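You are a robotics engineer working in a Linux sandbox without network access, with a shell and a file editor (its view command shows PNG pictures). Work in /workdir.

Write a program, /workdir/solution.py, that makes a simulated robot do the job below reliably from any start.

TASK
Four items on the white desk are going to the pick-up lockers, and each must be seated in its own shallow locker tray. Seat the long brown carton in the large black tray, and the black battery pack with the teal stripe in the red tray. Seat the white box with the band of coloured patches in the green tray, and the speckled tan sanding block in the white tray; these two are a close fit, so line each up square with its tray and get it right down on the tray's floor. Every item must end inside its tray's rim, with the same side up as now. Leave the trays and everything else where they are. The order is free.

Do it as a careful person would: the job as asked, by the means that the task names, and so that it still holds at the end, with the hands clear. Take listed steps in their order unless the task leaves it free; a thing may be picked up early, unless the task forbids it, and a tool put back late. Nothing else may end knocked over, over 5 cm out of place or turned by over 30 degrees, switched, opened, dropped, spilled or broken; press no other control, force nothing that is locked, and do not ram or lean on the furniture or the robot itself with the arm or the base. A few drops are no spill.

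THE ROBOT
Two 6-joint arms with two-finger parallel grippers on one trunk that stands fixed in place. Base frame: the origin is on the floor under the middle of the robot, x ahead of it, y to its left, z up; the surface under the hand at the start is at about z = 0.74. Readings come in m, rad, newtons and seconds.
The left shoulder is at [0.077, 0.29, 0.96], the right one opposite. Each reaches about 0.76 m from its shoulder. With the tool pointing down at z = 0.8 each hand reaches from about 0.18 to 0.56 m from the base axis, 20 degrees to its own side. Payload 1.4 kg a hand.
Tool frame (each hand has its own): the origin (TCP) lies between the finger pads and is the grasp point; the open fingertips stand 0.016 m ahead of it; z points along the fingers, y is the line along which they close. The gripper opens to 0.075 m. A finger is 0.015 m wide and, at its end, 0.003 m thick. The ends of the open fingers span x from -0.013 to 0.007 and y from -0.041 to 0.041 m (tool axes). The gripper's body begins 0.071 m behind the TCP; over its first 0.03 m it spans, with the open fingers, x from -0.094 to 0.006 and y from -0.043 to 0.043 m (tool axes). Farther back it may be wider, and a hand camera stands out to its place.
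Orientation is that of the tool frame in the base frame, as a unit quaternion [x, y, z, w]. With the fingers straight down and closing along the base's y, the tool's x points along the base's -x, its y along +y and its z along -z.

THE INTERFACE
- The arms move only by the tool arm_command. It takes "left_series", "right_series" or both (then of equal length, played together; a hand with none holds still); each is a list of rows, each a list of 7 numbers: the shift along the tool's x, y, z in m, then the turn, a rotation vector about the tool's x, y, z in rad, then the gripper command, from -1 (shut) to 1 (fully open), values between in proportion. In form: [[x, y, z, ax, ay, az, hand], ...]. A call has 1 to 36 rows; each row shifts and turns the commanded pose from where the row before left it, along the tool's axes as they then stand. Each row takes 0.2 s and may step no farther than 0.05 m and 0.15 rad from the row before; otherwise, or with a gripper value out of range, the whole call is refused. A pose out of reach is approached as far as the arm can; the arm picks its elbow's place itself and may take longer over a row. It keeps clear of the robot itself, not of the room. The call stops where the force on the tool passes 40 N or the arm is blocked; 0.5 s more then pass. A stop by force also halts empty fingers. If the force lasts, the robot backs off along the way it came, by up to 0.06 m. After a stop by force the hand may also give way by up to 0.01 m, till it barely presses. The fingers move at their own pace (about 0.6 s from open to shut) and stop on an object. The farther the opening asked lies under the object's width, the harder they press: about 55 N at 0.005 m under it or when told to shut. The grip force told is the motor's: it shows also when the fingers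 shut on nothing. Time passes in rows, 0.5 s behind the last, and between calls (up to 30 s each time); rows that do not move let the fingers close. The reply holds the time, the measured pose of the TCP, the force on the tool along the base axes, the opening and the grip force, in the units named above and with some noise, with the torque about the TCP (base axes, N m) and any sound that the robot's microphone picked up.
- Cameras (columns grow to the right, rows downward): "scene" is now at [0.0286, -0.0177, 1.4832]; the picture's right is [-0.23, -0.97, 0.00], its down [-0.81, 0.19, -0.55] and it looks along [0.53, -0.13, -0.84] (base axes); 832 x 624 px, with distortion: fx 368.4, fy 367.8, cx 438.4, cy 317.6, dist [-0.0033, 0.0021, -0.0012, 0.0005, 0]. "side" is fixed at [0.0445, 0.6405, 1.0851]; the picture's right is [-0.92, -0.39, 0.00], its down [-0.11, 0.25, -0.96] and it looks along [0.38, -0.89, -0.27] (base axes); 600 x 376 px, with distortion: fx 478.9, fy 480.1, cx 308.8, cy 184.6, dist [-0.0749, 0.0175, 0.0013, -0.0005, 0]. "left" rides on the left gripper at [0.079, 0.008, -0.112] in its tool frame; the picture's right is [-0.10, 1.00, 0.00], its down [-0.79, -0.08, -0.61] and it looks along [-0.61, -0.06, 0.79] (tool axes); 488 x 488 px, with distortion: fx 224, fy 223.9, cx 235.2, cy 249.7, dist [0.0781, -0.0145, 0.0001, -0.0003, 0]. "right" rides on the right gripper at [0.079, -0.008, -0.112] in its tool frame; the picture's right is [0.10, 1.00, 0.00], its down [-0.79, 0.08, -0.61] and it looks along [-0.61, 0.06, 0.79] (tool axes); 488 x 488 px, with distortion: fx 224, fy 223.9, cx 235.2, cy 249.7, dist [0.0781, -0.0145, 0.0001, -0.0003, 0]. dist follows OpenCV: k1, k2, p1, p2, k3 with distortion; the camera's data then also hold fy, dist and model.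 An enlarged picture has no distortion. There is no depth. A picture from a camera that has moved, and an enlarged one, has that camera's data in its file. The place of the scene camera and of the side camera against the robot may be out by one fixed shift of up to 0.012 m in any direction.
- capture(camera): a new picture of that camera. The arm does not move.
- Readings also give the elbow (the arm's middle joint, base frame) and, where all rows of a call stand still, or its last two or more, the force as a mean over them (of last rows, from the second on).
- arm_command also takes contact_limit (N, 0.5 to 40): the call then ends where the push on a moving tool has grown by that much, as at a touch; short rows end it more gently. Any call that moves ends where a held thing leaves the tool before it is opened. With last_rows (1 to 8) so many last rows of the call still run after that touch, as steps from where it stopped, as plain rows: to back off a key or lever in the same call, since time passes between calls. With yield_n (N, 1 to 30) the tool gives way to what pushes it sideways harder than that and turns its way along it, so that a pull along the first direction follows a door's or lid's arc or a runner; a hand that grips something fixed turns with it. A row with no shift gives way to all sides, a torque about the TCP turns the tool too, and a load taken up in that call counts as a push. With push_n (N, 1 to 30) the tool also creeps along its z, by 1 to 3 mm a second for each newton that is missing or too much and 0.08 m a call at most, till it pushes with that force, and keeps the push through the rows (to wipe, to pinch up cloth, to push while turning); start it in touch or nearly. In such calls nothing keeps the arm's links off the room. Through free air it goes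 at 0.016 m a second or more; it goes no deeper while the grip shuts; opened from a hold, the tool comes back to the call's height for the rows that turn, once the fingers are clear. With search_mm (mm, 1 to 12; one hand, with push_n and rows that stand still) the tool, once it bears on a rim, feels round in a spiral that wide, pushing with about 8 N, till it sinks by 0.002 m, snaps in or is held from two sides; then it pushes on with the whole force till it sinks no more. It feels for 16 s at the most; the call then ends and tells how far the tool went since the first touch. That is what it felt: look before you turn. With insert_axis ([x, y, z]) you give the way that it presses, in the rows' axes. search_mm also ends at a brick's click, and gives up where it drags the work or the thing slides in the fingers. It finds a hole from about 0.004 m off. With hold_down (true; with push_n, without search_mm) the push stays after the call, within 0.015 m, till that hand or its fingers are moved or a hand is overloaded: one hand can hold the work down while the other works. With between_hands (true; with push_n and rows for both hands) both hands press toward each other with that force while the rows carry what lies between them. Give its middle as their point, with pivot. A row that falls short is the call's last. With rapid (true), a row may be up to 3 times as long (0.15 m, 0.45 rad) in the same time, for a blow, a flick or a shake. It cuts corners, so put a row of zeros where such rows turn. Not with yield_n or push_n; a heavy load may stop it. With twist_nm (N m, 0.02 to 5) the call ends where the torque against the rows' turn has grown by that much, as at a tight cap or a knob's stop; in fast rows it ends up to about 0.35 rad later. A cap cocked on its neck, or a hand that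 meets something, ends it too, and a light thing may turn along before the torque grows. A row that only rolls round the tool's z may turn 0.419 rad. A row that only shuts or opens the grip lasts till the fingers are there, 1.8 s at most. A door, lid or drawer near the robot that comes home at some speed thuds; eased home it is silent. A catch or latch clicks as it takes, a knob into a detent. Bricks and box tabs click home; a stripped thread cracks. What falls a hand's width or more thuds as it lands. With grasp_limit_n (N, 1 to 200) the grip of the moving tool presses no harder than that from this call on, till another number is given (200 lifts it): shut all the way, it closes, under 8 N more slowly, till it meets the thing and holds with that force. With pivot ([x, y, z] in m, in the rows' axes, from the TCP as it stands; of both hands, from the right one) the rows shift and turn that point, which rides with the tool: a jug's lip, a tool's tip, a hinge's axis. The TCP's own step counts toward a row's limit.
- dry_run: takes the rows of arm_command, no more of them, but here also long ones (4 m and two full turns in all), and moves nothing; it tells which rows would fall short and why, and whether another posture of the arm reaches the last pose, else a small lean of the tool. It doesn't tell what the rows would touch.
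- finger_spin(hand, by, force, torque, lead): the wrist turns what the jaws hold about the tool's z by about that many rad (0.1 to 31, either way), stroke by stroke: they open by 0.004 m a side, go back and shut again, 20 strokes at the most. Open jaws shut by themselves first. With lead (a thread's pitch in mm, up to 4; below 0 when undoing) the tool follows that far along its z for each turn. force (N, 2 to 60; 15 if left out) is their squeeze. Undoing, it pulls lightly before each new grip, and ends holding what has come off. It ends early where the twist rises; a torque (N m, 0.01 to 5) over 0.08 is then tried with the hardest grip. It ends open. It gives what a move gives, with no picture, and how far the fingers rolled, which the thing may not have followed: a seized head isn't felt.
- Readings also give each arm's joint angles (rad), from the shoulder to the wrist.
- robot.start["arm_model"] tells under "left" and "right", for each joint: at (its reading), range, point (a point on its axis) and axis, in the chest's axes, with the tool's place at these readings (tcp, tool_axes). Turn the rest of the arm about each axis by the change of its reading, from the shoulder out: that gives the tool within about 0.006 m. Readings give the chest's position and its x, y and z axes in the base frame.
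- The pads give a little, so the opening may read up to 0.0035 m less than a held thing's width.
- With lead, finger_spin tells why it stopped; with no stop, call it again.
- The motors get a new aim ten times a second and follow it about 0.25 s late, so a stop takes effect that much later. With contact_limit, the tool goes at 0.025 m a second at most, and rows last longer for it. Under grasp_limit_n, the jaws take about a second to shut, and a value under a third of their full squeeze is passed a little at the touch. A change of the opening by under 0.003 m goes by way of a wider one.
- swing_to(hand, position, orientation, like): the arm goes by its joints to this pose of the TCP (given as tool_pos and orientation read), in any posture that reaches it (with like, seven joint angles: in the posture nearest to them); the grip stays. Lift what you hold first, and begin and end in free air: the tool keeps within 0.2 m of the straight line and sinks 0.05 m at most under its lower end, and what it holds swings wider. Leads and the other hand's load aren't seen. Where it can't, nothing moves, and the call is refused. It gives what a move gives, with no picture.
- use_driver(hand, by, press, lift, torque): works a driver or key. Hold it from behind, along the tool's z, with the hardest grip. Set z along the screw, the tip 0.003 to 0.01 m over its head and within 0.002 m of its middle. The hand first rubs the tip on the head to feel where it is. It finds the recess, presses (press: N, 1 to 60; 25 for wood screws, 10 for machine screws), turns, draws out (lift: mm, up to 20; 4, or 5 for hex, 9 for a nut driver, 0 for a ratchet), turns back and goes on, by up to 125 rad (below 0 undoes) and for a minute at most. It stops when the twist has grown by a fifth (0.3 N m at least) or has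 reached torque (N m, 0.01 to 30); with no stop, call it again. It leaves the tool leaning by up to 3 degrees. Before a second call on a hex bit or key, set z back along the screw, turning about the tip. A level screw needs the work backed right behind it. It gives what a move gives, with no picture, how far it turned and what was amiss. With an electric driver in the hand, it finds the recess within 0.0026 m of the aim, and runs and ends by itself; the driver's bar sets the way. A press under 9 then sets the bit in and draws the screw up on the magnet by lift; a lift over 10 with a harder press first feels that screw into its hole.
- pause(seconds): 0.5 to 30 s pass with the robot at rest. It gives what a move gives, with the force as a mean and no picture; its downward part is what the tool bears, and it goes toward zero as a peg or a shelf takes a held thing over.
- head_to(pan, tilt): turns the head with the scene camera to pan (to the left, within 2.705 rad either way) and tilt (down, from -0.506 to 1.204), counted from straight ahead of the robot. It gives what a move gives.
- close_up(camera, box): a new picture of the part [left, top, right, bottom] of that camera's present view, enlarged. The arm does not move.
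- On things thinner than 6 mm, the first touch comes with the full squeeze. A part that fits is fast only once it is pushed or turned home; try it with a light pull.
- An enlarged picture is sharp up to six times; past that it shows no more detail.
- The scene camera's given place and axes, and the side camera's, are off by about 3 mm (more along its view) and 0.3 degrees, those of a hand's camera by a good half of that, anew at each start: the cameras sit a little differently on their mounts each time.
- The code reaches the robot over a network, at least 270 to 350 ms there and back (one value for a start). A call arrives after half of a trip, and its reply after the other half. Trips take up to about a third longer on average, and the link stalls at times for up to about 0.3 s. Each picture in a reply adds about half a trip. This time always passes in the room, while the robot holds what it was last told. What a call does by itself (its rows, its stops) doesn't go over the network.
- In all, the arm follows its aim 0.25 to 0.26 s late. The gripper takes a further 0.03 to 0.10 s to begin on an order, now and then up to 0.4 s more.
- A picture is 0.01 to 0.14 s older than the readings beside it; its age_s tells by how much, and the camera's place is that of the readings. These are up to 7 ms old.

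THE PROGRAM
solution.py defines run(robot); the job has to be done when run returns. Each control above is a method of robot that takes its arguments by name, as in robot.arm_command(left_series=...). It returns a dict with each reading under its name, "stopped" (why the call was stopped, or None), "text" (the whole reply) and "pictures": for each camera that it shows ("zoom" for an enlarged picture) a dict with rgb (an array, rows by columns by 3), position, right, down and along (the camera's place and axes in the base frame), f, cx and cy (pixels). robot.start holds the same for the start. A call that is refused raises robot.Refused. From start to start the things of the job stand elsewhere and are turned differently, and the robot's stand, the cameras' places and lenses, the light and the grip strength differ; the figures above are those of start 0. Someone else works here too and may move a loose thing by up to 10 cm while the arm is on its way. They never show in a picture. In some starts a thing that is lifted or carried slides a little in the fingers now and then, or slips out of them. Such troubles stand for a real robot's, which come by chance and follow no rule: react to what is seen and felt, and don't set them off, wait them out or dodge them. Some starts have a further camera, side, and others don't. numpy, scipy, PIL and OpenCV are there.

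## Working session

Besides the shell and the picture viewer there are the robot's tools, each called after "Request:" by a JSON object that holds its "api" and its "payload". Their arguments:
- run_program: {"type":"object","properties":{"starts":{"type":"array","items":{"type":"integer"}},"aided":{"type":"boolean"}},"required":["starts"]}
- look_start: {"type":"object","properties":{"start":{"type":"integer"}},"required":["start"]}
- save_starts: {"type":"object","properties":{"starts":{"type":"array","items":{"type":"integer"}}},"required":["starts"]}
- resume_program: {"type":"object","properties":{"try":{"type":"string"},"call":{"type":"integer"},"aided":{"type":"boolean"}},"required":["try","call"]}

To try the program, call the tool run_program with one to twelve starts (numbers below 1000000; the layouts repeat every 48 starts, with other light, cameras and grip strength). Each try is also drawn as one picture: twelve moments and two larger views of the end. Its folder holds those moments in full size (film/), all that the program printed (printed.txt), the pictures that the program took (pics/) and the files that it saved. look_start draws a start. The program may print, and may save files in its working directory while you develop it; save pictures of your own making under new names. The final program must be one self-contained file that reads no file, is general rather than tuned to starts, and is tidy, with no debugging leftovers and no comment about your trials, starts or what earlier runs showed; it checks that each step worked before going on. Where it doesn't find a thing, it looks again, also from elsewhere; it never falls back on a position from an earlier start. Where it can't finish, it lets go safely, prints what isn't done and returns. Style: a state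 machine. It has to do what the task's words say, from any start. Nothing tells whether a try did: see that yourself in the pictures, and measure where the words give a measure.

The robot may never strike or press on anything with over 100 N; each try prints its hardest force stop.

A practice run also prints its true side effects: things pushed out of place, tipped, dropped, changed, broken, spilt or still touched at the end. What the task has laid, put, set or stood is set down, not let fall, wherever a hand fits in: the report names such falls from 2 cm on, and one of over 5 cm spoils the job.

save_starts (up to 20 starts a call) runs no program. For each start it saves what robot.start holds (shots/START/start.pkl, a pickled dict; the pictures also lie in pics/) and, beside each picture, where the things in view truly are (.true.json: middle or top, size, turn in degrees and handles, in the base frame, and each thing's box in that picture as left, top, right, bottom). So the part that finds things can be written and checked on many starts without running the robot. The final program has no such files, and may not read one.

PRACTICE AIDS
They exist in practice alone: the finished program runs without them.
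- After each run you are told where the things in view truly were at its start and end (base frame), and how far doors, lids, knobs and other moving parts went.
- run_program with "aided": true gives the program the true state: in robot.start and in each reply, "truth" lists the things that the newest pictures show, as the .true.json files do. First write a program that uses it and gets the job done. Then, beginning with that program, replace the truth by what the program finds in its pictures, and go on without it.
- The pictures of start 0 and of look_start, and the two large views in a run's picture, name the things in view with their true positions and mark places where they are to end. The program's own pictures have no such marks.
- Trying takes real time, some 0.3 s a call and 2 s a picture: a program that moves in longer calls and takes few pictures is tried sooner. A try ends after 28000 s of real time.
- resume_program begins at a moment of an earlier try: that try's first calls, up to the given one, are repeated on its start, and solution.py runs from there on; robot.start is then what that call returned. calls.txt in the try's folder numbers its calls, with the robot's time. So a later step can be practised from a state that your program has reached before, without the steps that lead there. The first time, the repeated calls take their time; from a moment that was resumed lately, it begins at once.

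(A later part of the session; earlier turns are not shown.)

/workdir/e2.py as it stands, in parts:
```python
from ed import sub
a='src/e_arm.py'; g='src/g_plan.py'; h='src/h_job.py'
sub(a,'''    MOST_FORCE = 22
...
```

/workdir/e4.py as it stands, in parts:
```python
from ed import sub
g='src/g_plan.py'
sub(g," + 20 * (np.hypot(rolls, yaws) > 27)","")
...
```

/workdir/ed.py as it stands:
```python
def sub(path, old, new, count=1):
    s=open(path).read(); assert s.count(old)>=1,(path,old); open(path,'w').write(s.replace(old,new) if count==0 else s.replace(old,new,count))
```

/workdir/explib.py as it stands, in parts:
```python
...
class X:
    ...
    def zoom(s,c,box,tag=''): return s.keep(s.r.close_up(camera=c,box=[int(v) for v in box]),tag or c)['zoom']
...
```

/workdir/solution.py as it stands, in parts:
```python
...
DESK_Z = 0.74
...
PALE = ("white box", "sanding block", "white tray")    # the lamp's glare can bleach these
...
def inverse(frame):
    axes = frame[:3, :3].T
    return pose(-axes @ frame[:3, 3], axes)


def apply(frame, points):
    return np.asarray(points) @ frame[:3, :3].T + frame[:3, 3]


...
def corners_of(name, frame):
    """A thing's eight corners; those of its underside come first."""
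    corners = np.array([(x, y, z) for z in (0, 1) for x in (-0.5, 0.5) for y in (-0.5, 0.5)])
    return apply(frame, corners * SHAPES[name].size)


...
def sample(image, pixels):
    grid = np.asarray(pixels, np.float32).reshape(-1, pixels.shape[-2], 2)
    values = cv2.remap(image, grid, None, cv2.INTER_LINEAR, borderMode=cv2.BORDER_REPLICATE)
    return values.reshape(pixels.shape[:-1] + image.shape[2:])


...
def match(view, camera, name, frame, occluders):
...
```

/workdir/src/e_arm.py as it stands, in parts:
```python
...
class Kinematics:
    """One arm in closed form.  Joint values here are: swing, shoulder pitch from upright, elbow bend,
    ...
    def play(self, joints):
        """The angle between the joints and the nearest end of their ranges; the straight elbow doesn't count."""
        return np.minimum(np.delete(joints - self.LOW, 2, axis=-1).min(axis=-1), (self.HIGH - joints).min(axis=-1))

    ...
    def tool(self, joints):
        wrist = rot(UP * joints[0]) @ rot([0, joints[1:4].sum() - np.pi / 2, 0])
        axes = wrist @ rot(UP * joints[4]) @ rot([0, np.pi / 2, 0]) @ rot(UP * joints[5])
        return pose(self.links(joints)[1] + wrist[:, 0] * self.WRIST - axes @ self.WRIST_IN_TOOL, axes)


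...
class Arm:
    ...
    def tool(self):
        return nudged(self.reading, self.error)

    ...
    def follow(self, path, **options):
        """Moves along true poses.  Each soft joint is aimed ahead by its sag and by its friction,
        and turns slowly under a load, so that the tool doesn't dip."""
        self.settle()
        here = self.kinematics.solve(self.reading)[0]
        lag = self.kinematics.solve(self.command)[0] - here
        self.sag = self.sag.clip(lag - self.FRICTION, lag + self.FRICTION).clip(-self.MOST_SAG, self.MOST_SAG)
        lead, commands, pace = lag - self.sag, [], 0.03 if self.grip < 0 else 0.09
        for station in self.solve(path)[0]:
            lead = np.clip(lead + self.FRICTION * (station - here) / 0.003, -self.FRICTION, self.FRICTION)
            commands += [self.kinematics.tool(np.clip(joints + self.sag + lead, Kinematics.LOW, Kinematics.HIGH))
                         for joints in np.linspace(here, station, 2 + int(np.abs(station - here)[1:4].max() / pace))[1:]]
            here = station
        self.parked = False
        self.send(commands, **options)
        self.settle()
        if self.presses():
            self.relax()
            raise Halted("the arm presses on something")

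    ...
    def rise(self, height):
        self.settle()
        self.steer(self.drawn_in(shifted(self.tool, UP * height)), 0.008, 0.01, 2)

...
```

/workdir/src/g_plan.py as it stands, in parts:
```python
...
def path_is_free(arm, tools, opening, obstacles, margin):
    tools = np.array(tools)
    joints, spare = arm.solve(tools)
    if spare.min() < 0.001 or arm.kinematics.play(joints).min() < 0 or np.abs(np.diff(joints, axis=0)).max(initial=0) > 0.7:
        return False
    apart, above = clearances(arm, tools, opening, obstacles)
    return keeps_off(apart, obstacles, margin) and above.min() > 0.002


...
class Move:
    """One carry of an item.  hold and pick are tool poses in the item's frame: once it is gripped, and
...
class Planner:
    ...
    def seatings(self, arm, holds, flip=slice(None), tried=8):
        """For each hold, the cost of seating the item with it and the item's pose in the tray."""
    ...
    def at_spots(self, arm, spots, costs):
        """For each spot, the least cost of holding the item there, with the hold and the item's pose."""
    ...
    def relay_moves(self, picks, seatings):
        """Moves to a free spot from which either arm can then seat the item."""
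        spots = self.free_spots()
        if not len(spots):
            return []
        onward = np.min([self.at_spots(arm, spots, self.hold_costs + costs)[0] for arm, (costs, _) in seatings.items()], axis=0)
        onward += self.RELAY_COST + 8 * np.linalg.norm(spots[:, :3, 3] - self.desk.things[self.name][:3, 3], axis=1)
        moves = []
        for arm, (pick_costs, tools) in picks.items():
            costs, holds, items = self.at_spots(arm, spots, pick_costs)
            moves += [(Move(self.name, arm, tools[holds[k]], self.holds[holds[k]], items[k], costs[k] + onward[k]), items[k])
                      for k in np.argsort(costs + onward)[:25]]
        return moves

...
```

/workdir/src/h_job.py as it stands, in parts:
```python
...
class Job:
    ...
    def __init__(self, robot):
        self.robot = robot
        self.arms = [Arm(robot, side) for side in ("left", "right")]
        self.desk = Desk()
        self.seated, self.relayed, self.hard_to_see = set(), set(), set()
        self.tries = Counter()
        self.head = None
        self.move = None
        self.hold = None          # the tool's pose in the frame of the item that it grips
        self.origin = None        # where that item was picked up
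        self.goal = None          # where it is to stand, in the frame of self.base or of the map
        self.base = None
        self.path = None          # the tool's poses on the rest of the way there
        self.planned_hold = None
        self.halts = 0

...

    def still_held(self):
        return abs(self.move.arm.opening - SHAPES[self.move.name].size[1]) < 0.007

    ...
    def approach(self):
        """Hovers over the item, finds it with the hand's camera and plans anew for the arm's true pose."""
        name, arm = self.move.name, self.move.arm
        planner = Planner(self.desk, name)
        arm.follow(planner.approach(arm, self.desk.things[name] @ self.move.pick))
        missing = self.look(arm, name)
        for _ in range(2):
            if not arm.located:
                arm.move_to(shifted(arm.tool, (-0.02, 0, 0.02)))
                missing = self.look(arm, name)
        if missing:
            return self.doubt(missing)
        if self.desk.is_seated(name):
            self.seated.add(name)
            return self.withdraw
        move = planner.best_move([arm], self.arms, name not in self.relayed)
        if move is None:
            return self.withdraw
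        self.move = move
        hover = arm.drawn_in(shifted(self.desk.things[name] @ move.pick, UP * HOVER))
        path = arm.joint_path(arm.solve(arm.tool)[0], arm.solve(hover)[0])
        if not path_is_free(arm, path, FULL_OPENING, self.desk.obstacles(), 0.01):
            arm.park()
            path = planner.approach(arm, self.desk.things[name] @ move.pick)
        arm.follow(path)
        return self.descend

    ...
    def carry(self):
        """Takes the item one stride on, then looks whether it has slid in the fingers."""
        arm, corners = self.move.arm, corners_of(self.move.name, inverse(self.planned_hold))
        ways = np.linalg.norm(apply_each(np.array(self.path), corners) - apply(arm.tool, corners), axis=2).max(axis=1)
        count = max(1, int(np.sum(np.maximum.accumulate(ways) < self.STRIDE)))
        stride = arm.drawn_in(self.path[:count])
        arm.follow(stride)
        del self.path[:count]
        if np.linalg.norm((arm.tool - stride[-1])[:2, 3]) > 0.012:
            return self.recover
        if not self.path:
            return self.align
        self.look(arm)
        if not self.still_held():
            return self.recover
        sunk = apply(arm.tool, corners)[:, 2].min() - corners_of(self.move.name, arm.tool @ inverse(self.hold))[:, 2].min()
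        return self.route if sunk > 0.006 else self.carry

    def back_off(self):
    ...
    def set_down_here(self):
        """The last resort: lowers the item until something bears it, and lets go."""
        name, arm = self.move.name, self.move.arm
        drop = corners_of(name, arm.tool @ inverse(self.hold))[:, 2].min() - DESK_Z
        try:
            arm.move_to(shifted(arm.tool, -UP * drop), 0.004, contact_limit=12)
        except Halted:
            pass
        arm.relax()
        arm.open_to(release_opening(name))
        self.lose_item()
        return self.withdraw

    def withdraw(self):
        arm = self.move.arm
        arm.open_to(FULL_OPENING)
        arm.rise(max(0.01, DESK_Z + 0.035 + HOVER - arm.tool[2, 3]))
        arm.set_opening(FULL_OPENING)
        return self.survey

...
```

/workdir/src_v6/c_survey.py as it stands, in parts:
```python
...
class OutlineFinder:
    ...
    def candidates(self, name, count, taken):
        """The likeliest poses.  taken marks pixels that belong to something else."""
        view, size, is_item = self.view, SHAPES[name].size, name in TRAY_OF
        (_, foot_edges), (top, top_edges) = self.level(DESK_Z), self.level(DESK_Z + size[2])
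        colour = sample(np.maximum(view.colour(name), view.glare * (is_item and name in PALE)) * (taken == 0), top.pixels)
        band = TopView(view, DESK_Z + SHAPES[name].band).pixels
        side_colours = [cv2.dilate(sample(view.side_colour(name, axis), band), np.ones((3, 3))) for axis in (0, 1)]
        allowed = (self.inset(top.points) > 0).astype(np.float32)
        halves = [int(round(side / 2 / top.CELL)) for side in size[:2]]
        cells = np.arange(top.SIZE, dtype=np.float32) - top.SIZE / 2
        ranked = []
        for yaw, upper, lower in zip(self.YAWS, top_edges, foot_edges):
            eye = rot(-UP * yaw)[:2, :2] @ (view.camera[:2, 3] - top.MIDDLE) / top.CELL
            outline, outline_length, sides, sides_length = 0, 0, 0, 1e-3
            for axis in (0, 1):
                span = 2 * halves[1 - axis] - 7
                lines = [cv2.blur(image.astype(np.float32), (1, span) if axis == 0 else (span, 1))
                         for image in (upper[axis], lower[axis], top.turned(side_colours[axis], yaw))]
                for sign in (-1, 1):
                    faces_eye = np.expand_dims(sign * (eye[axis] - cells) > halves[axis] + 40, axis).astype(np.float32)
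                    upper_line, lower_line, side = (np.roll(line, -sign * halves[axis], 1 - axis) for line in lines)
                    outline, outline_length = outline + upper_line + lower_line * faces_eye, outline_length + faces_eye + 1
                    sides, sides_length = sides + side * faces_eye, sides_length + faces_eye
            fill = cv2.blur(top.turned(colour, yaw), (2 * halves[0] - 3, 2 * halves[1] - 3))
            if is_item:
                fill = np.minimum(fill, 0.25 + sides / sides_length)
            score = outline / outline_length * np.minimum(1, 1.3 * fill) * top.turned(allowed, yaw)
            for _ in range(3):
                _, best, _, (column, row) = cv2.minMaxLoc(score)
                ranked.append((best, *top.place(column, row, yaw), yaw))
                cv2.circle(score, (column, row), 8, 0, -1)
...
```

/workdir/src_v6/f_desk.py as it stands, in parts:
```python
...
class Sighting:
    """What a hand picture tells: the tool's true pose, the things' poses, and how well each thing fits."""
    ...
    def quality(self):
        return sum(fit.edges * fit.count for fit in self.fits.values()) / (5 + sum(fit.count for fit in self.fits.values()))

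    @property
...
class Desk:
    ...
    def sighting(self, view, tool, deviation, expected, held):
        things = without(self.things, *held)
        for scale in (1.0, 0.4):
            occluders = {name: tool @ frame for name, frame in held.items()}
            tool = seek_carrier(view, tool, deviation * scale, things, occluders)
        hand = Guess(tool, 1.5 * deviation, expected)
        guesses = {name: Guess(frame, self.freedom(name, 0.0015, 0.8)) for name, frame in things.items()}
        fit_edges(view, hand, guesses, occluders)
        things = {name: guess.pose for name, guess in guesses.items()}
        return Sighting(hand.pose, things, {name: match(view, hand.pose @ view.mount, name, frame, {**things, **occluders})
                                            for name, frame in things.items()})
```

```bash
cd /workdir; cp -r src src_v7; cat > tidy1.py <<'EOF'
from ed import sub
sub('src/c_survey.py','''        colour = sample(np.maximum(view.colour(name), view.glare * (is_item and name in PALE)) * (taken == 0), top.pixels)
''','''        colour = np.maximum(view.colour(name), view.glare * (is_item and name in PALE))
        colour = sample(colour * (taken == 0), top.pixels)
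''')
sub('src/c_survey.py','''                    outline, outline_length = outline + upper_line + lower_line * faces_eye, outline_length + faces_eye + 1
''','''                    outline = outline + upper_line + lower_line * faces_eye
                    outline_length = outline_length + faces_eye + 1
''')
sub('src/e_arm.py','''            commands += [self.kinematics.tool(np.clip(joints + self.sag + lead, Kinematics.LOW, Kinematics.HIGH))
                         for joints in np.linspace(here, station, 2 + int(np.abs(station - here)[1:4].max() / pace))[1:]]
''','''            steps = np.linspace(here, station, 2 + int(np.abs(station - here)[1:4].max() / pace))[1:]
            commands += [self.kinematics.tool(np.clip(joints + self.sag + lead, Kinematics.LOW, Kinematics.HIGH))
                         for joints in steps]
''')
sub('src/f_desk.py','''        return sum(fit.edges * fit.count for fit in self.fits.values()) / (5 + sum(fit.count for fit in self.fits.values()))
''','''        fits = self.fits.values()
        return sum(fit.edges * fit.count for fit in fits) / (5 + sum(fit.count for fit in fits))
''')
sub('src/f_desk.py','''        return Sighting(hand.pose, things, {name: match(view, hand.pose @ view.mount, name, frame, {**things, **occluders})
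                                            for name, frame in things.items()})
''','''        camera, everything = hand.pose @ view.mount, {**things, **occluders}
        fits = {name: match(view, camera, name, frame, everything) for name, frame in things.items()}
        return Sighting(hand.pose, things, fits)
''')
sub('src/g_plan.py','''    if spare.min() < 0.001 or arm.kinematics.play(joints).min() < 0 or np.abs(np.diff(joints, axis=0)).max(initial=0) > 0.7:
''','''    jump = np.abs(np.diff(joints, axis=0)).max(initial=0)
    if spare.min() < 0.001 or arm.kinematics.play(joints).min() < 0 or jump > 0.7:
''')
sub('src/g_plan.py','''        onward = np.min([self.at_spots(arm, spots, self.hold_costs + costs)[0] for arm, (costs, _) in seatings.items()], axis=0)
''','''        onward = np.min([self.at_spots(arm, spots, self.hold_costs + costs)[0]
                         for arm, (costs, _) in seatings.items()], axis=0)
''')
sub('src/g_plan.py','''            moves += [(Move(self.name, arm, tools[holds[k]], self.holds[holds[k]], items[k], costs[k] + onward[k]), items[k])
                      for k in np.argsort(costs + onward)[:25]]
''','''            costs = costs + onward
            moves += [(Move(self.name, arm, tools[holds[k]], self.holds[holds[k]], items[k], costs[k]), items[k])
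                      for k in np.argsort(costs)[:25]]
''')
sub('src/h_job.py','''        sunk = apply(arm.tool, corners)[:, 2].min() - corners_of(self.move.name, arm.tool @ inverse(self.hold))[:, 2].min()
        return self.route if sunk > 0.006 else self.carry
''','''        sunk = apply(arm.tool, corners)[:, 2].min() - self.lowest_corner()
        return self.route if sunk > 0.006 else self.carry
''')
sub('src/h_job.py','''        name, arm = self.move.name, self.move.arm
        arm.rise(np.clip(DESK_Z + 0.045 - corners_of(name, arm.tool @ inverse(self.hold))[:, 2].min(), 0.01, 0.03))
''','''        arm = self.move.arm
        arm.rise(np.clip(DESK_Z + 0.045 - self.lowest_corner(), 0.01, 0.03))
''')
sub('src/h_job.py','''        drop = corners_of(name, arm.tool @ inverse(self.hold))[:, 2].min() - DESK_Z
''','''        drop = self.lowest_corner() - DESK_Z
''')
sub('src/h_job.py','''    def still_held(self):
''','''    def lowest_corner(self):
        """The height of the gripped item's lowest corner."""
        return corners_of(self.move.name, self.move.arm.tool @ inverse(self.hold))[:, 2].min()

    def still_held(self):
''')
sub('src/h_job.py','''        self.head = None
''','''        self.head = self.head_box = None    # the head's angles, and the part of its view that shows the desk
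''')
EOF
python tidy1.py; ./build.sh final; awk 'length>120{print FILENAME": "FNR": "length}' solution.py; python -m pyflakes solution.py 2>&1 | head; python -m pycodestyle --max-line-length=120 solution.py 2>&1 | head; grep -n -B3 '^# -----' solution.py | head -60
```

```text
1793 solution.py
python3.13: No module named pyflakes
python3.13: No module named pycodestyle
53-SQUEEZE = {"carton": 20, "white box": 28, "sanding block": 40, "battery": 45}    # newtons
54-
55-
56:# ---------------------------------------------------------------- poses (4 x 4 matrices)
--
146-    return {name: frame for name, frame in things.items() if name not in names}
147-
148-
149:# ---------------------------------------------------------------- pictures and edge models
--
533-def fill_hull(mask, pixels):
534-    cv2.fillConvexPoly(mask, cv2.convexHull(np.rint(np.clip(pixels, -5000, 5000)).astype(np.int32)), 1)
535-
536:# ---------------------------------------------------------------- finding things from the head camera
--
637-        return [flat_pose(*candidate) for candidate in chosen[:count]]
638-
639-
640:# ---------------------------------------------------------------- the gripper's shape (tool axes)
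--
676-    hide(view, [np.vstack(pair) for sections in outlines for pair in zip(sections, sections[1:])])
677-
678-
679:# ---------------------------------------------------------------- the arms
--
905-        return view
906-
907-
908:# ---------------------------------------------------------------- the map of the desk
--
1096-        return Sighting(hand.pose, things, fits)
1097-
1098-
1099:# ---------------------------------------------------------------- choosing grasps and paths
--
1350-        return None
1351-
1352-
1353:# ---------------------------------------------------------------- the job
```

```bash
cd /workdir; export OMP_NUM_THREADS=1 OPENBLAS_NUM_THREADS=1; head -20 dev.py; (python p5.py $(seq 0 15) > p5a.txt 2>&1 &) ; timeout 560 python p5.py $(seq 16 31) > p5b.txt 2>&1; sleep 5; cat p5a.txt p5b.txt
```

```text
import glob, pickle, time, json, os
for f in sorted(glob.glob('/workdir/src/[a-y]_*.py')): exec(compile(open(f).read(),f,'exec'))
np.set_printoptions(precision=4,suppress=True,linewidth=200)
NAMES={'small carton':'carton','battery pack':'battery','box of colour swatches':'white box','sanding block':'sanding block','scrap tray':'black tray','reject tray':'red tray','pass tray':'green tray','bearing tray':'white tray'}
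def truth_poses(tr,T=None):
    T={} if T is None else T
    for t in tr or []:
        if t['name'] in NAMES and 'centre' in t:
            n=NAMES[t['name']]; T[n]=flat_pose(*t['centre'][:2],np.radians(t['yaw']+(90 if n=='battery' else 0)),t['centre'][2]-SHAPES[n].size[2]/2 if t['foot_top_z'][0]>0.7415 else 0.74)
    return T
def draw(view,camera,things,scale=1,col=(0,255,255),img=None):
    im=cv2.resize(view.rgb[:,:,::-1].astype('uint8'),None,fx=scale,fy=scale,interpolation=cv2.INTER_CUBIC) if img is None else img
    if img is None and view.hidden.any():
        cs,_=cv2.findContours(cv2.resize(view.hidden,None,fx=scale,fy=scale,interpolation=0),cv2.RETR_LIST,cv2.CHAIN_APPROX_SIMPLE); cv2.drawContours(im,cs,-1,(255,100,0),1)
    for n,f in things.items():
        P=Pieces(view,camera,{n:f},things)
        for p,t in zip(P.pixels,P.tangent):
            a,b=[tuple(np.rint(((p+s*t*0.4+0.5)*scale-0.5)*16).astype(int).tolist()) for s in(-1,1)]
            cv2.line(im,a,b,col,1,cv2.LINE_AA,4)
    return im
 0 box: r20/0/s0/r68 c3 | ock: l15/0/s0/r67 c3 | ton: r10/0/s0/r144 c3 | ery: r50/-15/s0/r27 c5 |  4s
 1 box: l30/-9/s0/r55 c3 | ock: l15/0/s0/r71 c3 | ton: r40/-15/s0/r237 c3 | ery: l55/-15/s7/r24 c9 |  4s
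 2 box: l40/-19/s7/r33 c6 | ock: l25/-10/s0/r49 c3 | ton: r15/0/s0/r118 c4 | ery: r55/-30/s0/r16 c9 |  4s
 3 box: l30/-19/s0/r130 c4 | ock: l25/0/s0/r70 c3 | ton: r25/0/s0/r142 c2 | ery: l55/-23/s0/r45 c7 |  4s
 4 box: r25/0/s0/r47 c3 | ock: l35/-10/s0/r70 c3 | ton: r15/0/s0/r164 c2 | ery: l55/-23/s0/r61 c9 |  4s
 5 box: l45/-9/s0/r41 c5 | ock: l40/-10/s0/r37 c5 | ton: r15/0/s0/r157 c2 | ery: r60/-23/s10/r12 c15 |  3s
 6 box: r15/-9/s0/r59 c5 | ock: l5/0/s0/r56 c4 | ton: r20/0/s0/r198 c2 | ery: r50/-8/s0/r27 c5 |  4s
 7 box: r25/0/s0/r57 c5 | ock: l45/-10/s10/r28 c9 | ton: r15/0/s0/r138 c3 | ery: r40/-30/s20/r12 c21 |  4s
 8 box: r35/-9/s0/r35 c4 | ock: l20/0/s0/r69 c3 | ton: r35/-15/s0/r170 c3 | ery: l50/-8/s0/r54 c16 > r40/-8/s0/r134 c3 |  6s
 9 box: l25/9/s0/r51 c4 | ock: l20/0/s0/r53 c3 | ton: r15/0/s0/r136 c2 | ery: r55/-23/s0/r10 c15 T12 |  4s
10 box: r30/-9/s0/r49 c3 | ock: l20/10/s7/r24 c6 | ton: r10/0/s0/r150 c3 | ery: l50/-23/s0/r26 c18 > r30/-8/s0/r102 c3 |  5s
11 box: l30/-19/s0/r62 c4 | ock: l30/-10/s0/r50 c4 | ton: r15/0/s0/r76 c4 | ery: l55/-23/s7/r22 c25 > r25/0/s0/r141 c9 |  5s
12 box: l20/0/s0/r65 c4 | ock: l20/0/s0/r88 c3 | ton: r15/0/s0/r109 c3 | ery: l50/30/s10/r17 c24 > r45/-8/s0/r113 c4 |  6s
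13 box: l15/0/s0/r58 c3 | ock: l20/0/s0/r67 c3 | ton: r5/0/s0/r151 c4 | ery: r40/-8/s0/r30 c4 |  4s
14 box: l25/0/s0/r78 c2 | ock: l30/-10/s0/r51 c4 | ton: r15/0/s0/r165 c4 T14 | ery: l55/-30/s0/r77 c8 |  4s
15 box: r15/0/s0/r51 c3 | ock: l15/0/s0/r104 c2 | ton: r30/0/s0/r232 c5 T12 | ery: r45/-8/s7/r20 c11 |  5s
16 box: l30/-9/s0/r95 c5 | ock: l10/0/s0/r62 c3 | ton: r10/0/s0/r125 c4 | ery: l55/-23/s7/r18 c20 > r45/-8/s0/r99 c5 |  5s
17 box: l30/-9/s0/r64 c3 | ock: l20/0/s0/r69 c2 | ton: r10/0/s0/r140 c2 | ery: l55/-30/s0/r90 c18 |  4s
18 box: r5/0/s0/r34 c3 | ock: l15/0/s0/r83 c3 | ton: r25/-15/s0/r241 c4 | ery: r50/-15/s16/r19 c12 |  5s
19 box: r20/0/s0/r56 c3 | ock: l-5/0/s14/r22 c11 | ton: r0/15/s0/r127 c3 | ery: r40/-30/s16/r11 c18 |  5s
20 box: l25/0/s0/r55 c3 | ock: l20/0/s0/r64 c2 | ton: r0/15/s0/r77 c6 T12 | ery: r50/8/s20/r11 c27 T8 |  4s
21 box: l5/0/s0/r83 c3 | ock: l30/-21/s7/r66 c7 | ton: r45/-15/s0/r259 c4 T13 | ery: l50/-15/s0/r91 c14 |  4s
22 box: l25/0/s0/r73 c3 | ock: l20/0/s0/r94 c2 | ton: r10/15/s0/r80 c6 T11 | ery: l50/-8/s0/r45 c17 > r40/0/s0/r106 c5 T13 |  6s
23 box: l20/0/s0/r73 c3 | ock: l20/0/s0/r86 c2 | ton: r25/-46/s0/r198 c13 T8 | ery: r50/-23/s7/r12 c12 |  5s
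24 box: r25/0/s0/r50 c3 | ock: l20/0/s0/r57 c3 | ton: r10/0/s0/r182 c4 | ery: r55/-15/s10/r16 c10 |  5s
25 box: l20/0/s0/r51 c5 | ock: l20/0/s0/r52 c3 | ton: r30/15/s7/r156 c7 | ery: l55/-15/s7/r29 c8 |  4s
26 box: l20/0/s0/r90 c3 | ock: l15/0/s0/r95 c3 | ton: r20/-15/s0/r144 c3 | ery: l50/0/s7/r71 c6 |  4s
27 box: l15/0/s0/r74 c3 | ock: l15/0/s0/r97 c2 | ton: r25/-15/s0/r184 c4 | ery: l55/-30/s10/r14 c20 |  5s
28 box: l25/0/s0/r67 c3 | ock: l10/0/s0/r100 c2 | ton: r5/15/s0/r148 c3 | ery: r40/-30/s16/r9 c17 |  5s
29 box: l15/-19/s0/r34 c6 | ock: l0/0/s0/r114 c3 | ton: r20/0/s0/r140 c4 | ery: r55/-15/s0/r24 c6 |  5s
30 box: l20/0/s0/r76 c2 | ock: l15/0/s0/r108 c2 | ton: r30/-15/s0/r273 c7 T11 | ery: r45/-8/s7/r14 c11 T8 |  5s
31 box: l30/0/s0/r65 c3 | ock: l25/0/s0/r73 c3 | ton: r30/-15/s0/r91 c7 T9 | ery: l45/-30/s30/r10 c41 |  4s
```

```bash
cd /workdir; sed -i '1s/^/\n/' src/c_survey.py; ./build.sh final; python - <<'EOF'
import ast,re,collections
src=open('solution.py').read(); t=ast.parse(src)
defs=set()
for n in ast.walk(t):
    if isinstance(n,(ast.FunctionDef,ast.ClassDef)): defs.add(n.name)
    if isinstance(n,ast.Name) and isinstance(n.ctx,ast.Store): defs.add(n.id)
    if isinstance(n,ast.Attribute) and isinstance(n.ctx,ast.Store): defs.add(n.attr)
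    if isinstance(n,ast.arg): defs.add(n.arg)
loads=collections.Counter()
for n in ast.walk(t):
    if isinstance(n,ast.Name) and isinstance(n.ctx,ast.Load): loads[n.id]+=1
    if isinstance(n,ast.Attribute) and isinstance(n.ctx,ast.Load): loads[n.attr]+=1
print('unused globally:',[d for d in defs if not loads[d]])
for f in ast.walk(t):
    if isinstance(f,ast.FunctionDef):
        st={n.id for n in ast.walk(f) if isinstance(n,ast.Name) and isinstance(n.ctx,ast.Store)}|{a.arg for a in f.args.args}
        ld={n.id for n in ast.walk(f) if isinstance(n,ast.Name) and isinstance(n.ctx,ast.Load)}
        u=st-ld-{'_','self'}
        if u: print(f.name,u)
EOF
grep -n -i -E 'trial|debug|earlier run|start [0-9]|todo|open\(' solution.py
```

```text
1794 solution.py
unused globally: ['attempt', '__len__', '__post_init__', '_', '__init__']
align {'attempt'}
```

Request:
{"api": "run_program", "payload": {"starts": [32,33,34,35,36,37]}}

```text
start 32: the program ran to its end; ended at 549 s after 372 calls; force stops 0; side effects: none; picture: runs/021_start32/film.png
truly, at the start (base frame, m): small carton middle [0.475, -0.117, 0.766], turned 9.0 degrees; scrap tray top [0.511, -0.283, 0.744], turned -169.0 degrees; box of colour swatches middle [0.497, 0.0, 0.762], turned 1.0 degrees; pass tray top [0.37, -0.005, 0.744], turned 0.0 degrees; sanding block middle [0.543, 0.109, 0.755], turned -17.0 degrees; bearing tray top [0.37, 0.095, 0.744], turned 0.0 degrees; battery pack middle [0.67, 0.108, 0.765], turned -164.0 degrees; reject tray top [0.681, -0.145, 0.744], turned 87.0 degrees; bearing tray middle [0.37, 0.095, 0.748], turned 0.0 degrees; pass tray middle [0.37, -0.005, 0.748], turned 0.0 degrees; printed feather ornament middle [0.467, 0.277,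 0.804], turned -30.0 degrees; computer mouse middle [0.515, 0.35, 0.763], turned -65.0 degrees; hair spray can cap middle [0.485, 0.45, 0.963], turned -82.0 degrees; scrap tray middle [0.511, -0.283, 0.75], turned -169.0 degrees; hair spray can middle [0.485, 0.45, 0.855], turned -82.0 degrees
truly, at the end (base frame, m): small carton middle [0.512, -0.283, 0.77], turned 11.0 degrees; scrap tray top [0.511, -0.283, 0.744], turned -169.0 degrees; box of colour swatches middle [0.369, -0.005, 0.766], turned 0.0 degrees; pass tray top [0.37, -0.005, 0.744], turned 0.0 degrees; sanding block middle [0.37, 0.096, 0.759], turned 0.0 degrees; bearing tray top [0.37, 0.095, 0.744], turned 0.0 degrees; battery pack middle [0.672, -0.147, 0.769], turned 175.0 degrees; reject tray top [0.68, -0.145, 0.744], turned 86.0 degrees; hair spray can cap middle [0.485, 0.45, 0.963], turned -82.0 degrees; left tent flap middle [0.361, -0.627, 1.138], turned to 0.0 degrees (shut 0.0, open 88.0); printed feather ornament middle [0.467, 0.277, 0.804], turned -30.0 degrees; hair spray can middle [0.485, 0.45, 0.855], turned -82.0 degrees; bearing tray middle [0.37, 0.095, 0.748], turned 0.0 degrees; computer mouse middle [0.515, 0.35, 0.763], turned -65.0 degrees; scrap tray middle [0.511, -0.283, 0.75], turned -169.0 degrees
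truly, parts that move: left tent flap turns from 0 (shut) to 88 (open) degrees: 0 at the start, 0 to 0 on the way, 0 at the end; table lamp switch turns from -19 (shut) to 19 (open) degrees: 19 at the start, 19 to 19 on the way, 19 at the end; left tent hem turns from 0 (shut) to 88 (open) degrees: 0 at the start, 0 to 0 on the way, 0 at the end
All four items are seated.

start 33: the program ran to its end; ended at 478 s after 288 calls; force stops 0; side effects: none; picture: runs/021_start33/film.png
truly, at the start (base frame, m): small carton middle [0.417, -0.033, 0.766], turned -175.0 degrees; scrap tray top [0.42, -0.16, 0.744], turned 0.0 degrees; box of colour swatches middle [0.501, 0.082, 0.762], turned -123.0 degrees; pass tray top [0.37, 0.095, 0.744], turned 0.0 degrees; sanding block middle [0.551, 0.201, 0.755], turned -16.0 degrees; bearing tray top [0.37, 0.195, 0.744], turned 0.0 degrees; battery pack middle [0.626, 0.104, 0.765], turned 94.0 degrees; reject tray top [0.661, 0.004, 0.744], turned 6.0 degrees; bearing tray middle [0.37, 0.195, 0.748], turned 0.0 degrees; scrap tray middle [0.42, -0.16, 0.75], turned 0.0 degrees; pass tray middle [0.37, 0.095, 0.748], turned 0.0 degrees; printed feather ornament middle [0.467, 0.377, 0.804], turned -30.0 degrees; computer mouse middle [0.515, 0.45, 0.763], turned -65.0 degrees; hair spray can cap middle [0.485, 0.55, 0.963], turned -82.0 degrees; hair spray can middle [0.485, 0.55, 0.855], turned -82.0 degrees; reject tray middle [0.661, 0.004, 0.748], turned 6.0 degrees
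truly, at the end (base frame, m): small carton middle [0.42, -0.163, 0.77], turned -180.0 degrees; scrap tray top [0.42, -0.16, 0.744], turned 0.0 degrees; box of colour swatches middle [0.37, 0.093, 0.766], turned 179.0 degrees; pass tray top [0.37, 0.095, 0.744], turned 0.0 degrees; sanding block middle [0.369, 0.195, 0.759], turned 1.0 degrees; bearing tray top [0.371, 0.195, 0.744], turned 0.0 degrees; battery pack middle [0.66, 0.004, 0.769], turned 95.0 degrees; reject tray top [0.661, 0.004, 0.744], turned 6.0 degrees; left tent flap middle [0.361, -0.527, 1.138], turned to 0.0 degrees (shut 0.0, open 88.0); bearing tray middle [0.371, 0.195, 0.748], turned 0.0 degrees; printed feather ornament middle [0.467, 0.377, 0.804], turned -30.0 degrees; hair spray can cap middle [0.485, 0.55, 0.963], turned -82.0 degrees; left tent left zip middle [0.351, -0.308, 1.413], slid to 0.0 (shut 0.0, open 0.637); left tent hem middle [0.361, -0.528, 0.78], turned to 0.0 degrees (shut 0.0, open 88.0); scrap tray middle [0.42, -0.16, 0.75], turned 0.0 degrees; pass tray middle [0.37, 0.095, 0.748], turned 0.0 degrees
truly, parts that move: left tent flap turns from 0 (shut) to 88 (open) degrees: 0 at the start, 0 to 0 on the way, 0 at the end; left tent left zip slides from 0 (shut) to 637 (open) mm: 0 at the start, 0 to 0 on the way, 0 at the end; left tent hem turns from 0 (shut) to 88 (open) degrees: 0 at the start, 0 to 0 on the way, 0 at the end; table lamp switch turns from -19 (shut) to 19 (open) degrees: 19 at the start, 19 to 19 on the way, 19 at the end
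All four items are seated.

start 34: the program ran to its end; ended at 500 s after 318 calls; force stops 0; side effects: none; picture: runs/021_start34/film.png
truly, at the start (base frame, m): small carton middle [0.399, -0.067, 0.766], turned 9.0 degrees; scrap tray top [0.404, -0.2, 0.744], turned -4.0 degrees; box of colour swatches middle [0.538, 0.067, 0.762], turned 11.0 degrees; pass tray top [0.37, 0.045, 0.744], turned 0.0 degrees; sanding block middle [0.654, 0.154, 0.755], turned -179.0 degrees; bearing tray top [0.384, 0.165, 0.744], turned 180.0 degrees; battery pack middle [0.667, -0.018, 0.765], turned -159.0 degrees; reject tray top [0.57, -0.07, 0.744], turned -90.0 degrees; scrap tray middle [0.404, -0.2, 0.75], turned -4.0 degrees; bearing tray middle [0.384, 0.165, 0.748], turned 180.0 degrees; pass tray middle [0.37, 0.045, 0.748], turned 0.0 degrees; printed feather ornament middle [0.467, 0.327, 0.804], turned -30.0 degrees; reject tray middle [0.57, -0.07, 0.748], turned -90.0 degrees; hair spray can cap middle [0.485, 0.5, 0.963], turned -82.0 degrees; computer mouse middle [0.515, 0.4, 0.763], turned -65.0 degrees; hair spray can middle [0.485, 0.5, 0.855], turned -82.0 degrees
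truly, at the end (base frame, m): small carton middle [0.406, -0.201, 0.77], turned -4.0 degrees; scrap tray top [0.404, -0.2, 0.744], turned -4.0 degrees; box of colour swatches middle [0.371, 0.044, 0.766], turned 0.0 degrees; pass tray top [0.37, 0.045, 0.744], turned 0.0 degrees; sanding block middle [0.382, 0.168, 0.759], turned -179.0 degrees; bearing tray top [0.384, 0.165, 0.744], turned -180.0 degrees; battery pack middle [0.57, -0.069, 0.769], turned 179.0 degrees; reject tray top [0.57, -0.07, 0.744], turned -90.0 degrees; left tent flap middle [0.361, -0.577, 1.138], turned to 0.0 degrees (shut 0.0, open 88.0); hair spray can cap middle [0.485, 0.5, 0.963], turned -82.0 degrees; printed feather ornament middle [0.467, 0.327, 0.804], turned -30.0 degrees; bearing tray middle [0.384, 0.165, 0.748], turned -180.0 degrees; scrap tray middle [0.404, -0.2, 0.75], turned -4.0 degrees; hair spray can middle [0.485, 0.5, 0.855], turned -82.0 degrees; left tent hem middle [0.361, -0.578, 0.78], turned to 0.0 degrees (shut 0.0, open 88.0); pass tray middle [0.37, 0.045, 0.748], turned 0.0 degrees
truly, parts that move: left tent flap turns from 0 (shut) to 88 (open) degrees: 0 at the start, 0 to 0 on the way, 0 at the end; left tent hem turns from 0 (shut) to 88 (open) degrees: 0 at the start, 0 to 0 on the way, 0 at the end; table lamp switch turns from -19 (shut) to 19 (open) degrees: 19 at the start, 19 to 19 on the way, 19 at the end
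All four items are seated.

start 35: the program ran to its end; ended at 431 s after 294 calls; force stops 0; side effects: none; picture: runs/021_start35/film.png
truly, at the start (base frame, m): small carton middle [0.455, -0.093, 0.766], turned -177.0 degrees; scrap tray top [0.42, -0.21, 0.744], turned 0.0 degrees; box of colour swatches middle [0.505, 0.052, 0.762], turned -175.0 degrees; pass tray top [0.37, 0.045, 0.744], turned 0.0 degrees; sanding block middle [0.56, 0.16, 0.755], turned 5.0 degrees; bearing tray top [0.37, 0.145, 0.744], turned 0.0 degrees; battery pack middle [0.626, 0.072, 0.765], turned 76.0 degrees; reject tray top [0.678, -0.057, 0.744], turned -12.0 degrees; scrap tray middle [0.42, -0.21, 0.75], turned 0.0 degrees; bearing tray middle [0.37, 0.145, 0.748], turned 0.0 degrees; pass tray middle [0.37, 0.045, 0.748], turned 0.0 degrees; printed feather ornament middle [0.467, 0.327, 0.804], turned -30.0 degrees; hair spray can cap middle [0.485, 0.5, 0.963], turned -82.0 degrees; computer mouse middle [0.515, 0.4, 0.763], turned -65.0 degrees; hair spray can middle [0.485, 0.5, 0.855], turned -82.0 degrees; reject tray middle [0.678, -0.057, 0.748], turned -12.0 degrees
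truly, at the end (base frame, m): small carton middle [0.421, -0.212, 0.77], turned 179.0 degrees; scrap tray top [0.42, -0.21, 0.744], turned 0.0 degrees; box of colour swatches middle [0.37, 0.045, 0.766], turned -180.0 degrees; pass tray top [0.37, 0.045, 0.744], turned 0.0 degrees; sanding block middle [0.371, 0.145, 0.759], turned 1.0 degrees; bearing tray top [0.372, 0.145, 0.744], turned 0.0 degrees; battery pack middle [0.67, -0.054, 0.769], turned 78.0 degrees; reject tray top [0.678, -0.057, 0.744], turned -12.0 degrees; left tent flap middle [0.361, -0.577, 1.138], turned to 0.0 degrees (shut 0.0, open 88.0); hair spray can cap middle [0.485, 0.5, 0.963], turned -82.0 degrees; printed feather ornament middle [0.467, 0.327, 0.804], turned -30.0 degrees; scrap tray middle [0.42, -0.21, 0.75], turned 0.0 degrees; bearing tray middle [0.372, 0.145, 0.748], turned 0.0 degrees; hair spray can middle [0.485, 0.5, 0.855], turned -82.0 degrees; left tent hem middle [0.361, -0.578, 0.78], turned to 0.0 degrees (shut 0.0, open 88.0); pass tray middle [0.37, 0.045, 0.748], turned 0.0 degrees
truly, parts that move: left tent flap turns from 0 (shut) to 88 (open) degrees: 0 at the start, 0 to 0 on the way, 0 at the end; left tent hem turns from 0 (shut) to 88 (open) degrees: 0 at the start, 0 to 0 on the way, 0 at the end; table lamp switch turns from -19 (shut) to 19 (open) degrees: 19 at the start, 19 to 19 on the way, 19 at the end
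All four items are seated.

start 36: the program ran to its end; ended at 795 s after 505 calls; force stops 0; side effects: none; picture: runs/021_start36/film.png
truly, at the start (base frame, m): small carton middle [0.411, -0.108, 0.766], turned -179.0 degrees; scrap tray top [0.49, -0.232, 0.744], turned -12.0 degrees; box of colour swatches middle [0.56, 0.045, 0.762], turned 0.0 degrees; pass tray top [0.42, 0.045, 0.744], turned 0.0 degrees; sanding block middle [0.556, 0.155, 0.755], turned -17.0 degrees; bearing tray top [0.412, 0.163, 0.744], turned -2.0 degrees; battery pack middle [0.726, 0.038, 0.765], turned 119.0 degrees; reject tray top [0.704, -0.124, 0.744], turned -124.0 degrees; bearing tray middle [0.412, 0.163, 0.748], turned -2.0 degrees; pass tray middle [0.42, 0.045, 0.748], turned 0.0 degrees; printed feather ornament middle [0.517, 0.327, 0.804], turned -30.0 degrees; scrap tray middle [0.49, -0.232, 0.75], turned -12.0 degrees; computer mouse middle [0.565, 0.4, 0.763], turned -65.0 degrees; hair spray can middle [0.535, 0.5, 0.855], turned -82.0 degrees
truly, at the end (base frame, m): small carton middle [0.488, -0.231, 0.77], turned 169.0 degrees; scrap tray top [0.49, -0.232, 0.744], turned -12.0 degrees; box of colour swatches middle [0.418, 0.045, 0.766], turned 0.0 degrees; pass tray top [0.42, 0.045, 0.744], turned 0.0 degrees; sanding block middle [0.411, 0.165, 0.759], turned -1.0 degrees; bearing tray top [0.413, 0.163, 0.744], turned -1.0 degrees; battery pack middle [0.694, -0.123, 0.769], turned 146.0 degrees; reject tray top [0.703, -0.123, 0.744], turned -123.0 degrees; left tent flap middle [0.411, -0.577, 1.138], turned to 0.0 degrees (shut 0.0, open 88.0); hair spray can cap middle [0.535, 0.5, 0.963], turned -82.0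 degrees; bearing tray middle [0.413, 0.163, 0.748], turned -1.0 degrees; printed feather ornament middle [0.517, 0.327, 0.804], turned -30.0 degrees; scrap tray middle [0.49, -0.232, 0.75], turned -12.0 degrees; hair spray can middle [0.535, 0.5, 0.855], turned -82.0 degrees; left tent hem middle [0.411, -0.578, 0.78], turned to 0.0 degrees (shut 0.0, open 88.0)
truly, parts that move: left tent flap turns from 0 (shut) to 88 (open) degrees: 0 at the start, 0 to 0 on the way, 0 at the end; left tent hem turns from 0 (shut) to 88 (open) degrees: 0 at the start, 0 to 0 on the way, 0 at the end; table lamp switch turns from -19 (shut) to 19 (open) degrees: 19 at the start, 19 to 19 on the way, 19 at the end; computer tower power button slides from 0 (shut) to 3 (open) mm: -0 at the start, -0 to -0 on the way, -0 at the end
All four items are seated.

start 37: the program ran to its end; ended at 750 s after 516 calls; force stops 0; side effects: none; picture: runs/021_start37/film.png
truly, at the start (base frame, m): small carton middle [0.36, -0.079, 0.766], turned 5.0 degrees; scrap tray top [0.398, -0.227, 0.744], turned 26.0 degrees; box of colour swatches middle [0.519, 0.052, 0.762], turned 168.0 degrees; pass tray top [0.37, 0.045, 0.744], turned 0.0 degrees; sanding block middle [0.596, 0.159, 0.755], turned -32.0 degrees; bearing tray top [0.37, 0.145, 0.744], turned 0.0 degrees; battery pack middle [0.639, 0.052, 0.765], turned -91.0 degrees; reject tray top [0.67, -0.079, 0.744], turned -88.0 degrees; bearing tray middle [0.37, 0.145, 0.748], turned 0.0 degrees; scrap tray middle [0.398, -0.227, 0.75], turned 26.0 degrees; pass tray middle [0.37, 0.045, 0.748], turned 0.0 degrees; printed feather ornament middle [0.467, 0.327, 0.804], turned -30.0 degrees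; computer mouse middle [0.515, 0.4, 0.763], turned -65.0 degrees; hair spray can cap middle [0.485, 0.5, 0.963], turned -82.0 degrees; reject tray middle [0.67, -0.079, 0.748], turned -88.0 degrees; hair spray can middle [0.485, 0.5, 0.855], turned -82.0 degrees
truly, at the end (base frame, m): small carton middle [0.396, -0.227, 0.77], turned 27.0 degrees; scrap tray top [0.398, -0.227, 0.744], turned 26.0 degrees; box of colour swatches middle [0.368, 0.045, 0.766], turned 180.0 degrees; pass tray top [0.37, 0.045, 0.744], turned 0.0 degrees; sanding block middle [0.373, 0.144, 0.759], turned 0.0 degrees; bearing tray top [0.372, 0.145, 0.744], turned 0.0 degrees; battery pack middle [0.642, -0.058, 0.769], turned -166.0 degrees; reject tray top [0.652, -0.071, 0.744], turned -78.0 degrees; left tent flap middle [0.361, -0.577, 1.138], turned to 0.0 degrees (shut 0.0, open 88.0); hair spray can cap middle [0.485, 0.5, 0.963], turned -82.0 degrees; printed feather ornament middle [0.467, 0.327, 0.804], turned -30.0 degrees; scrap tray middle [0.398, -0.227, 0.75], turned 26.0 degrees; bearing tray middle [0.372, 0.145, 0.748], turned 0.0 degrees; hair spray can middle [0.485, 0.5, 0.855], turned -82.0 degrees; left tent hem middle [0.361, -0.578, 0.78], turned to 0.0 degrees (shut 0.0, open 88.0); pass tray middle [0.37, 0.045, 0.748], turned 0.0 degrees
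truly, parts that move: left tent flap turns from 0 (shut) to 88 (open) degrees: 0 at the start, 0 to 0 on the way, 0 at the end; left tent hem turns from 0 (shut) to 88 (open) degrees: 0 at the start, 0 to 0 on the way, 0 at the end; table lamp switch turns from -19 (shut) to 19 (open) degrees: 19 at the start, 19 to 19 on the way, 19 at the end; computer tower power button slides from 0 (shut) to 3 (open) mm: -0 at the start, -0 to -0 on the way, -0 at the end
All four items are seated.
```

View /workdir/runs/021_start37/film.png

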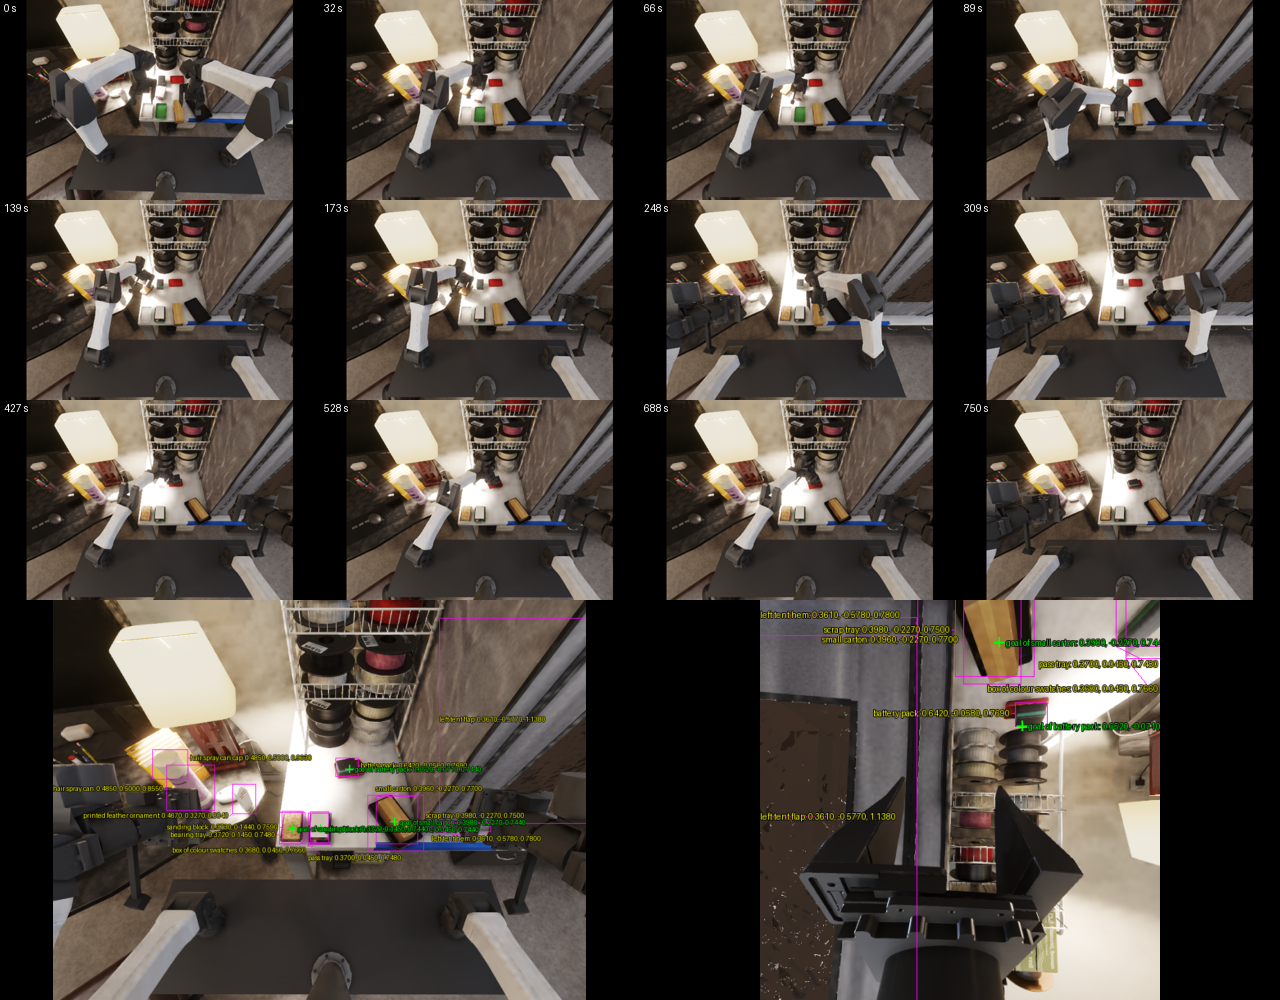

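```bash
cd /workdir; ls runs/021_start37 runs/021_start37/pics | head -30; ls runs/021_start37/pics | wc -l; sed -n 1,12p runs/021_start37/calls.txt | cut -c1-220; grep -n -E 'grasp_limit|close_up.*scene' runs/021_start37/calls.txt | cut -c1-140
```

```text
runs/021_start37:
calls.txt
film
film.png
pics
printed.txt
solution.py

runs/021_start37/pics:
000_left.json
000_left.png
000_right.json
000_right.png
000_scene.json
000_scene.png
000_side.json
000_side.png
010_scene.json
010_scene.png
011_zoom.json
011_zoom.png
015_zoom.json
015_zoom.png
024_zoom.json
024_zoom.png
032_zoom.json
032_zoom.png
043_zoom.json
043_zoom.png
051_zoom.json
198
1 1.2 s pause
2 6.8 s arm_command
3 8.1 s pause
4 9.4 s pause
5 14.8 s arm_command
6 16.2 s pause
7 17.5 s head_to
8 17.8 s capture
9 18.3 s close_up
10 31.6 s arm_command
11 32.9 s pause
12 33.2 s close_up
```

```bash
cd /workdir; python - <<'EOF'
import glob,cv2,numpy as np,json
fs=sorted(glob.glob('runs/021_start37/pics/*zoom.png'))
print(len(fs),[f.split('/')[-1][:3] for f in fs])
sel=fs[-48:]
ims=[]
for f in sel:
    im=cv2.imread(f); im=cv2.resize(im,(240,204)); cv2.putText(im,f.split('/')[-1][:3],(3,14),0,0.5,(0,255,255),1); ims.append(im)
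cv2.imwrite('v/a.png',np.vstack([np.hstack(ims[i:i+8]) for i in range(0,48,8)]))
EOF
```

```text
94 ['011', '015', '024', '032', '043', '051', '054', '058', '061', '065', '075', '079', '088', '093', '098', '104', '116', '128', '134', '137', '141', '144', '147', '151', '155', '158', '164', '169', '173', '182', '185', '190', '196', '200', '211', '216', '219', '222', '226', '229', '236', '240', '248', '252', '255', '265', '274', '283', '292', '295', '299', '302', '305', '310', '314', '322', '331', '340', '349', '353', '359', '368', '376', '385', '394', '401', '412', '423', '427', '431', '434', '437', '440', '444', '452', '455', '463', '466', '470', '475', '480', '496', '504', '507', '511', '514', '517', '521', '531', '536', '544', '553', '561', '565']
```

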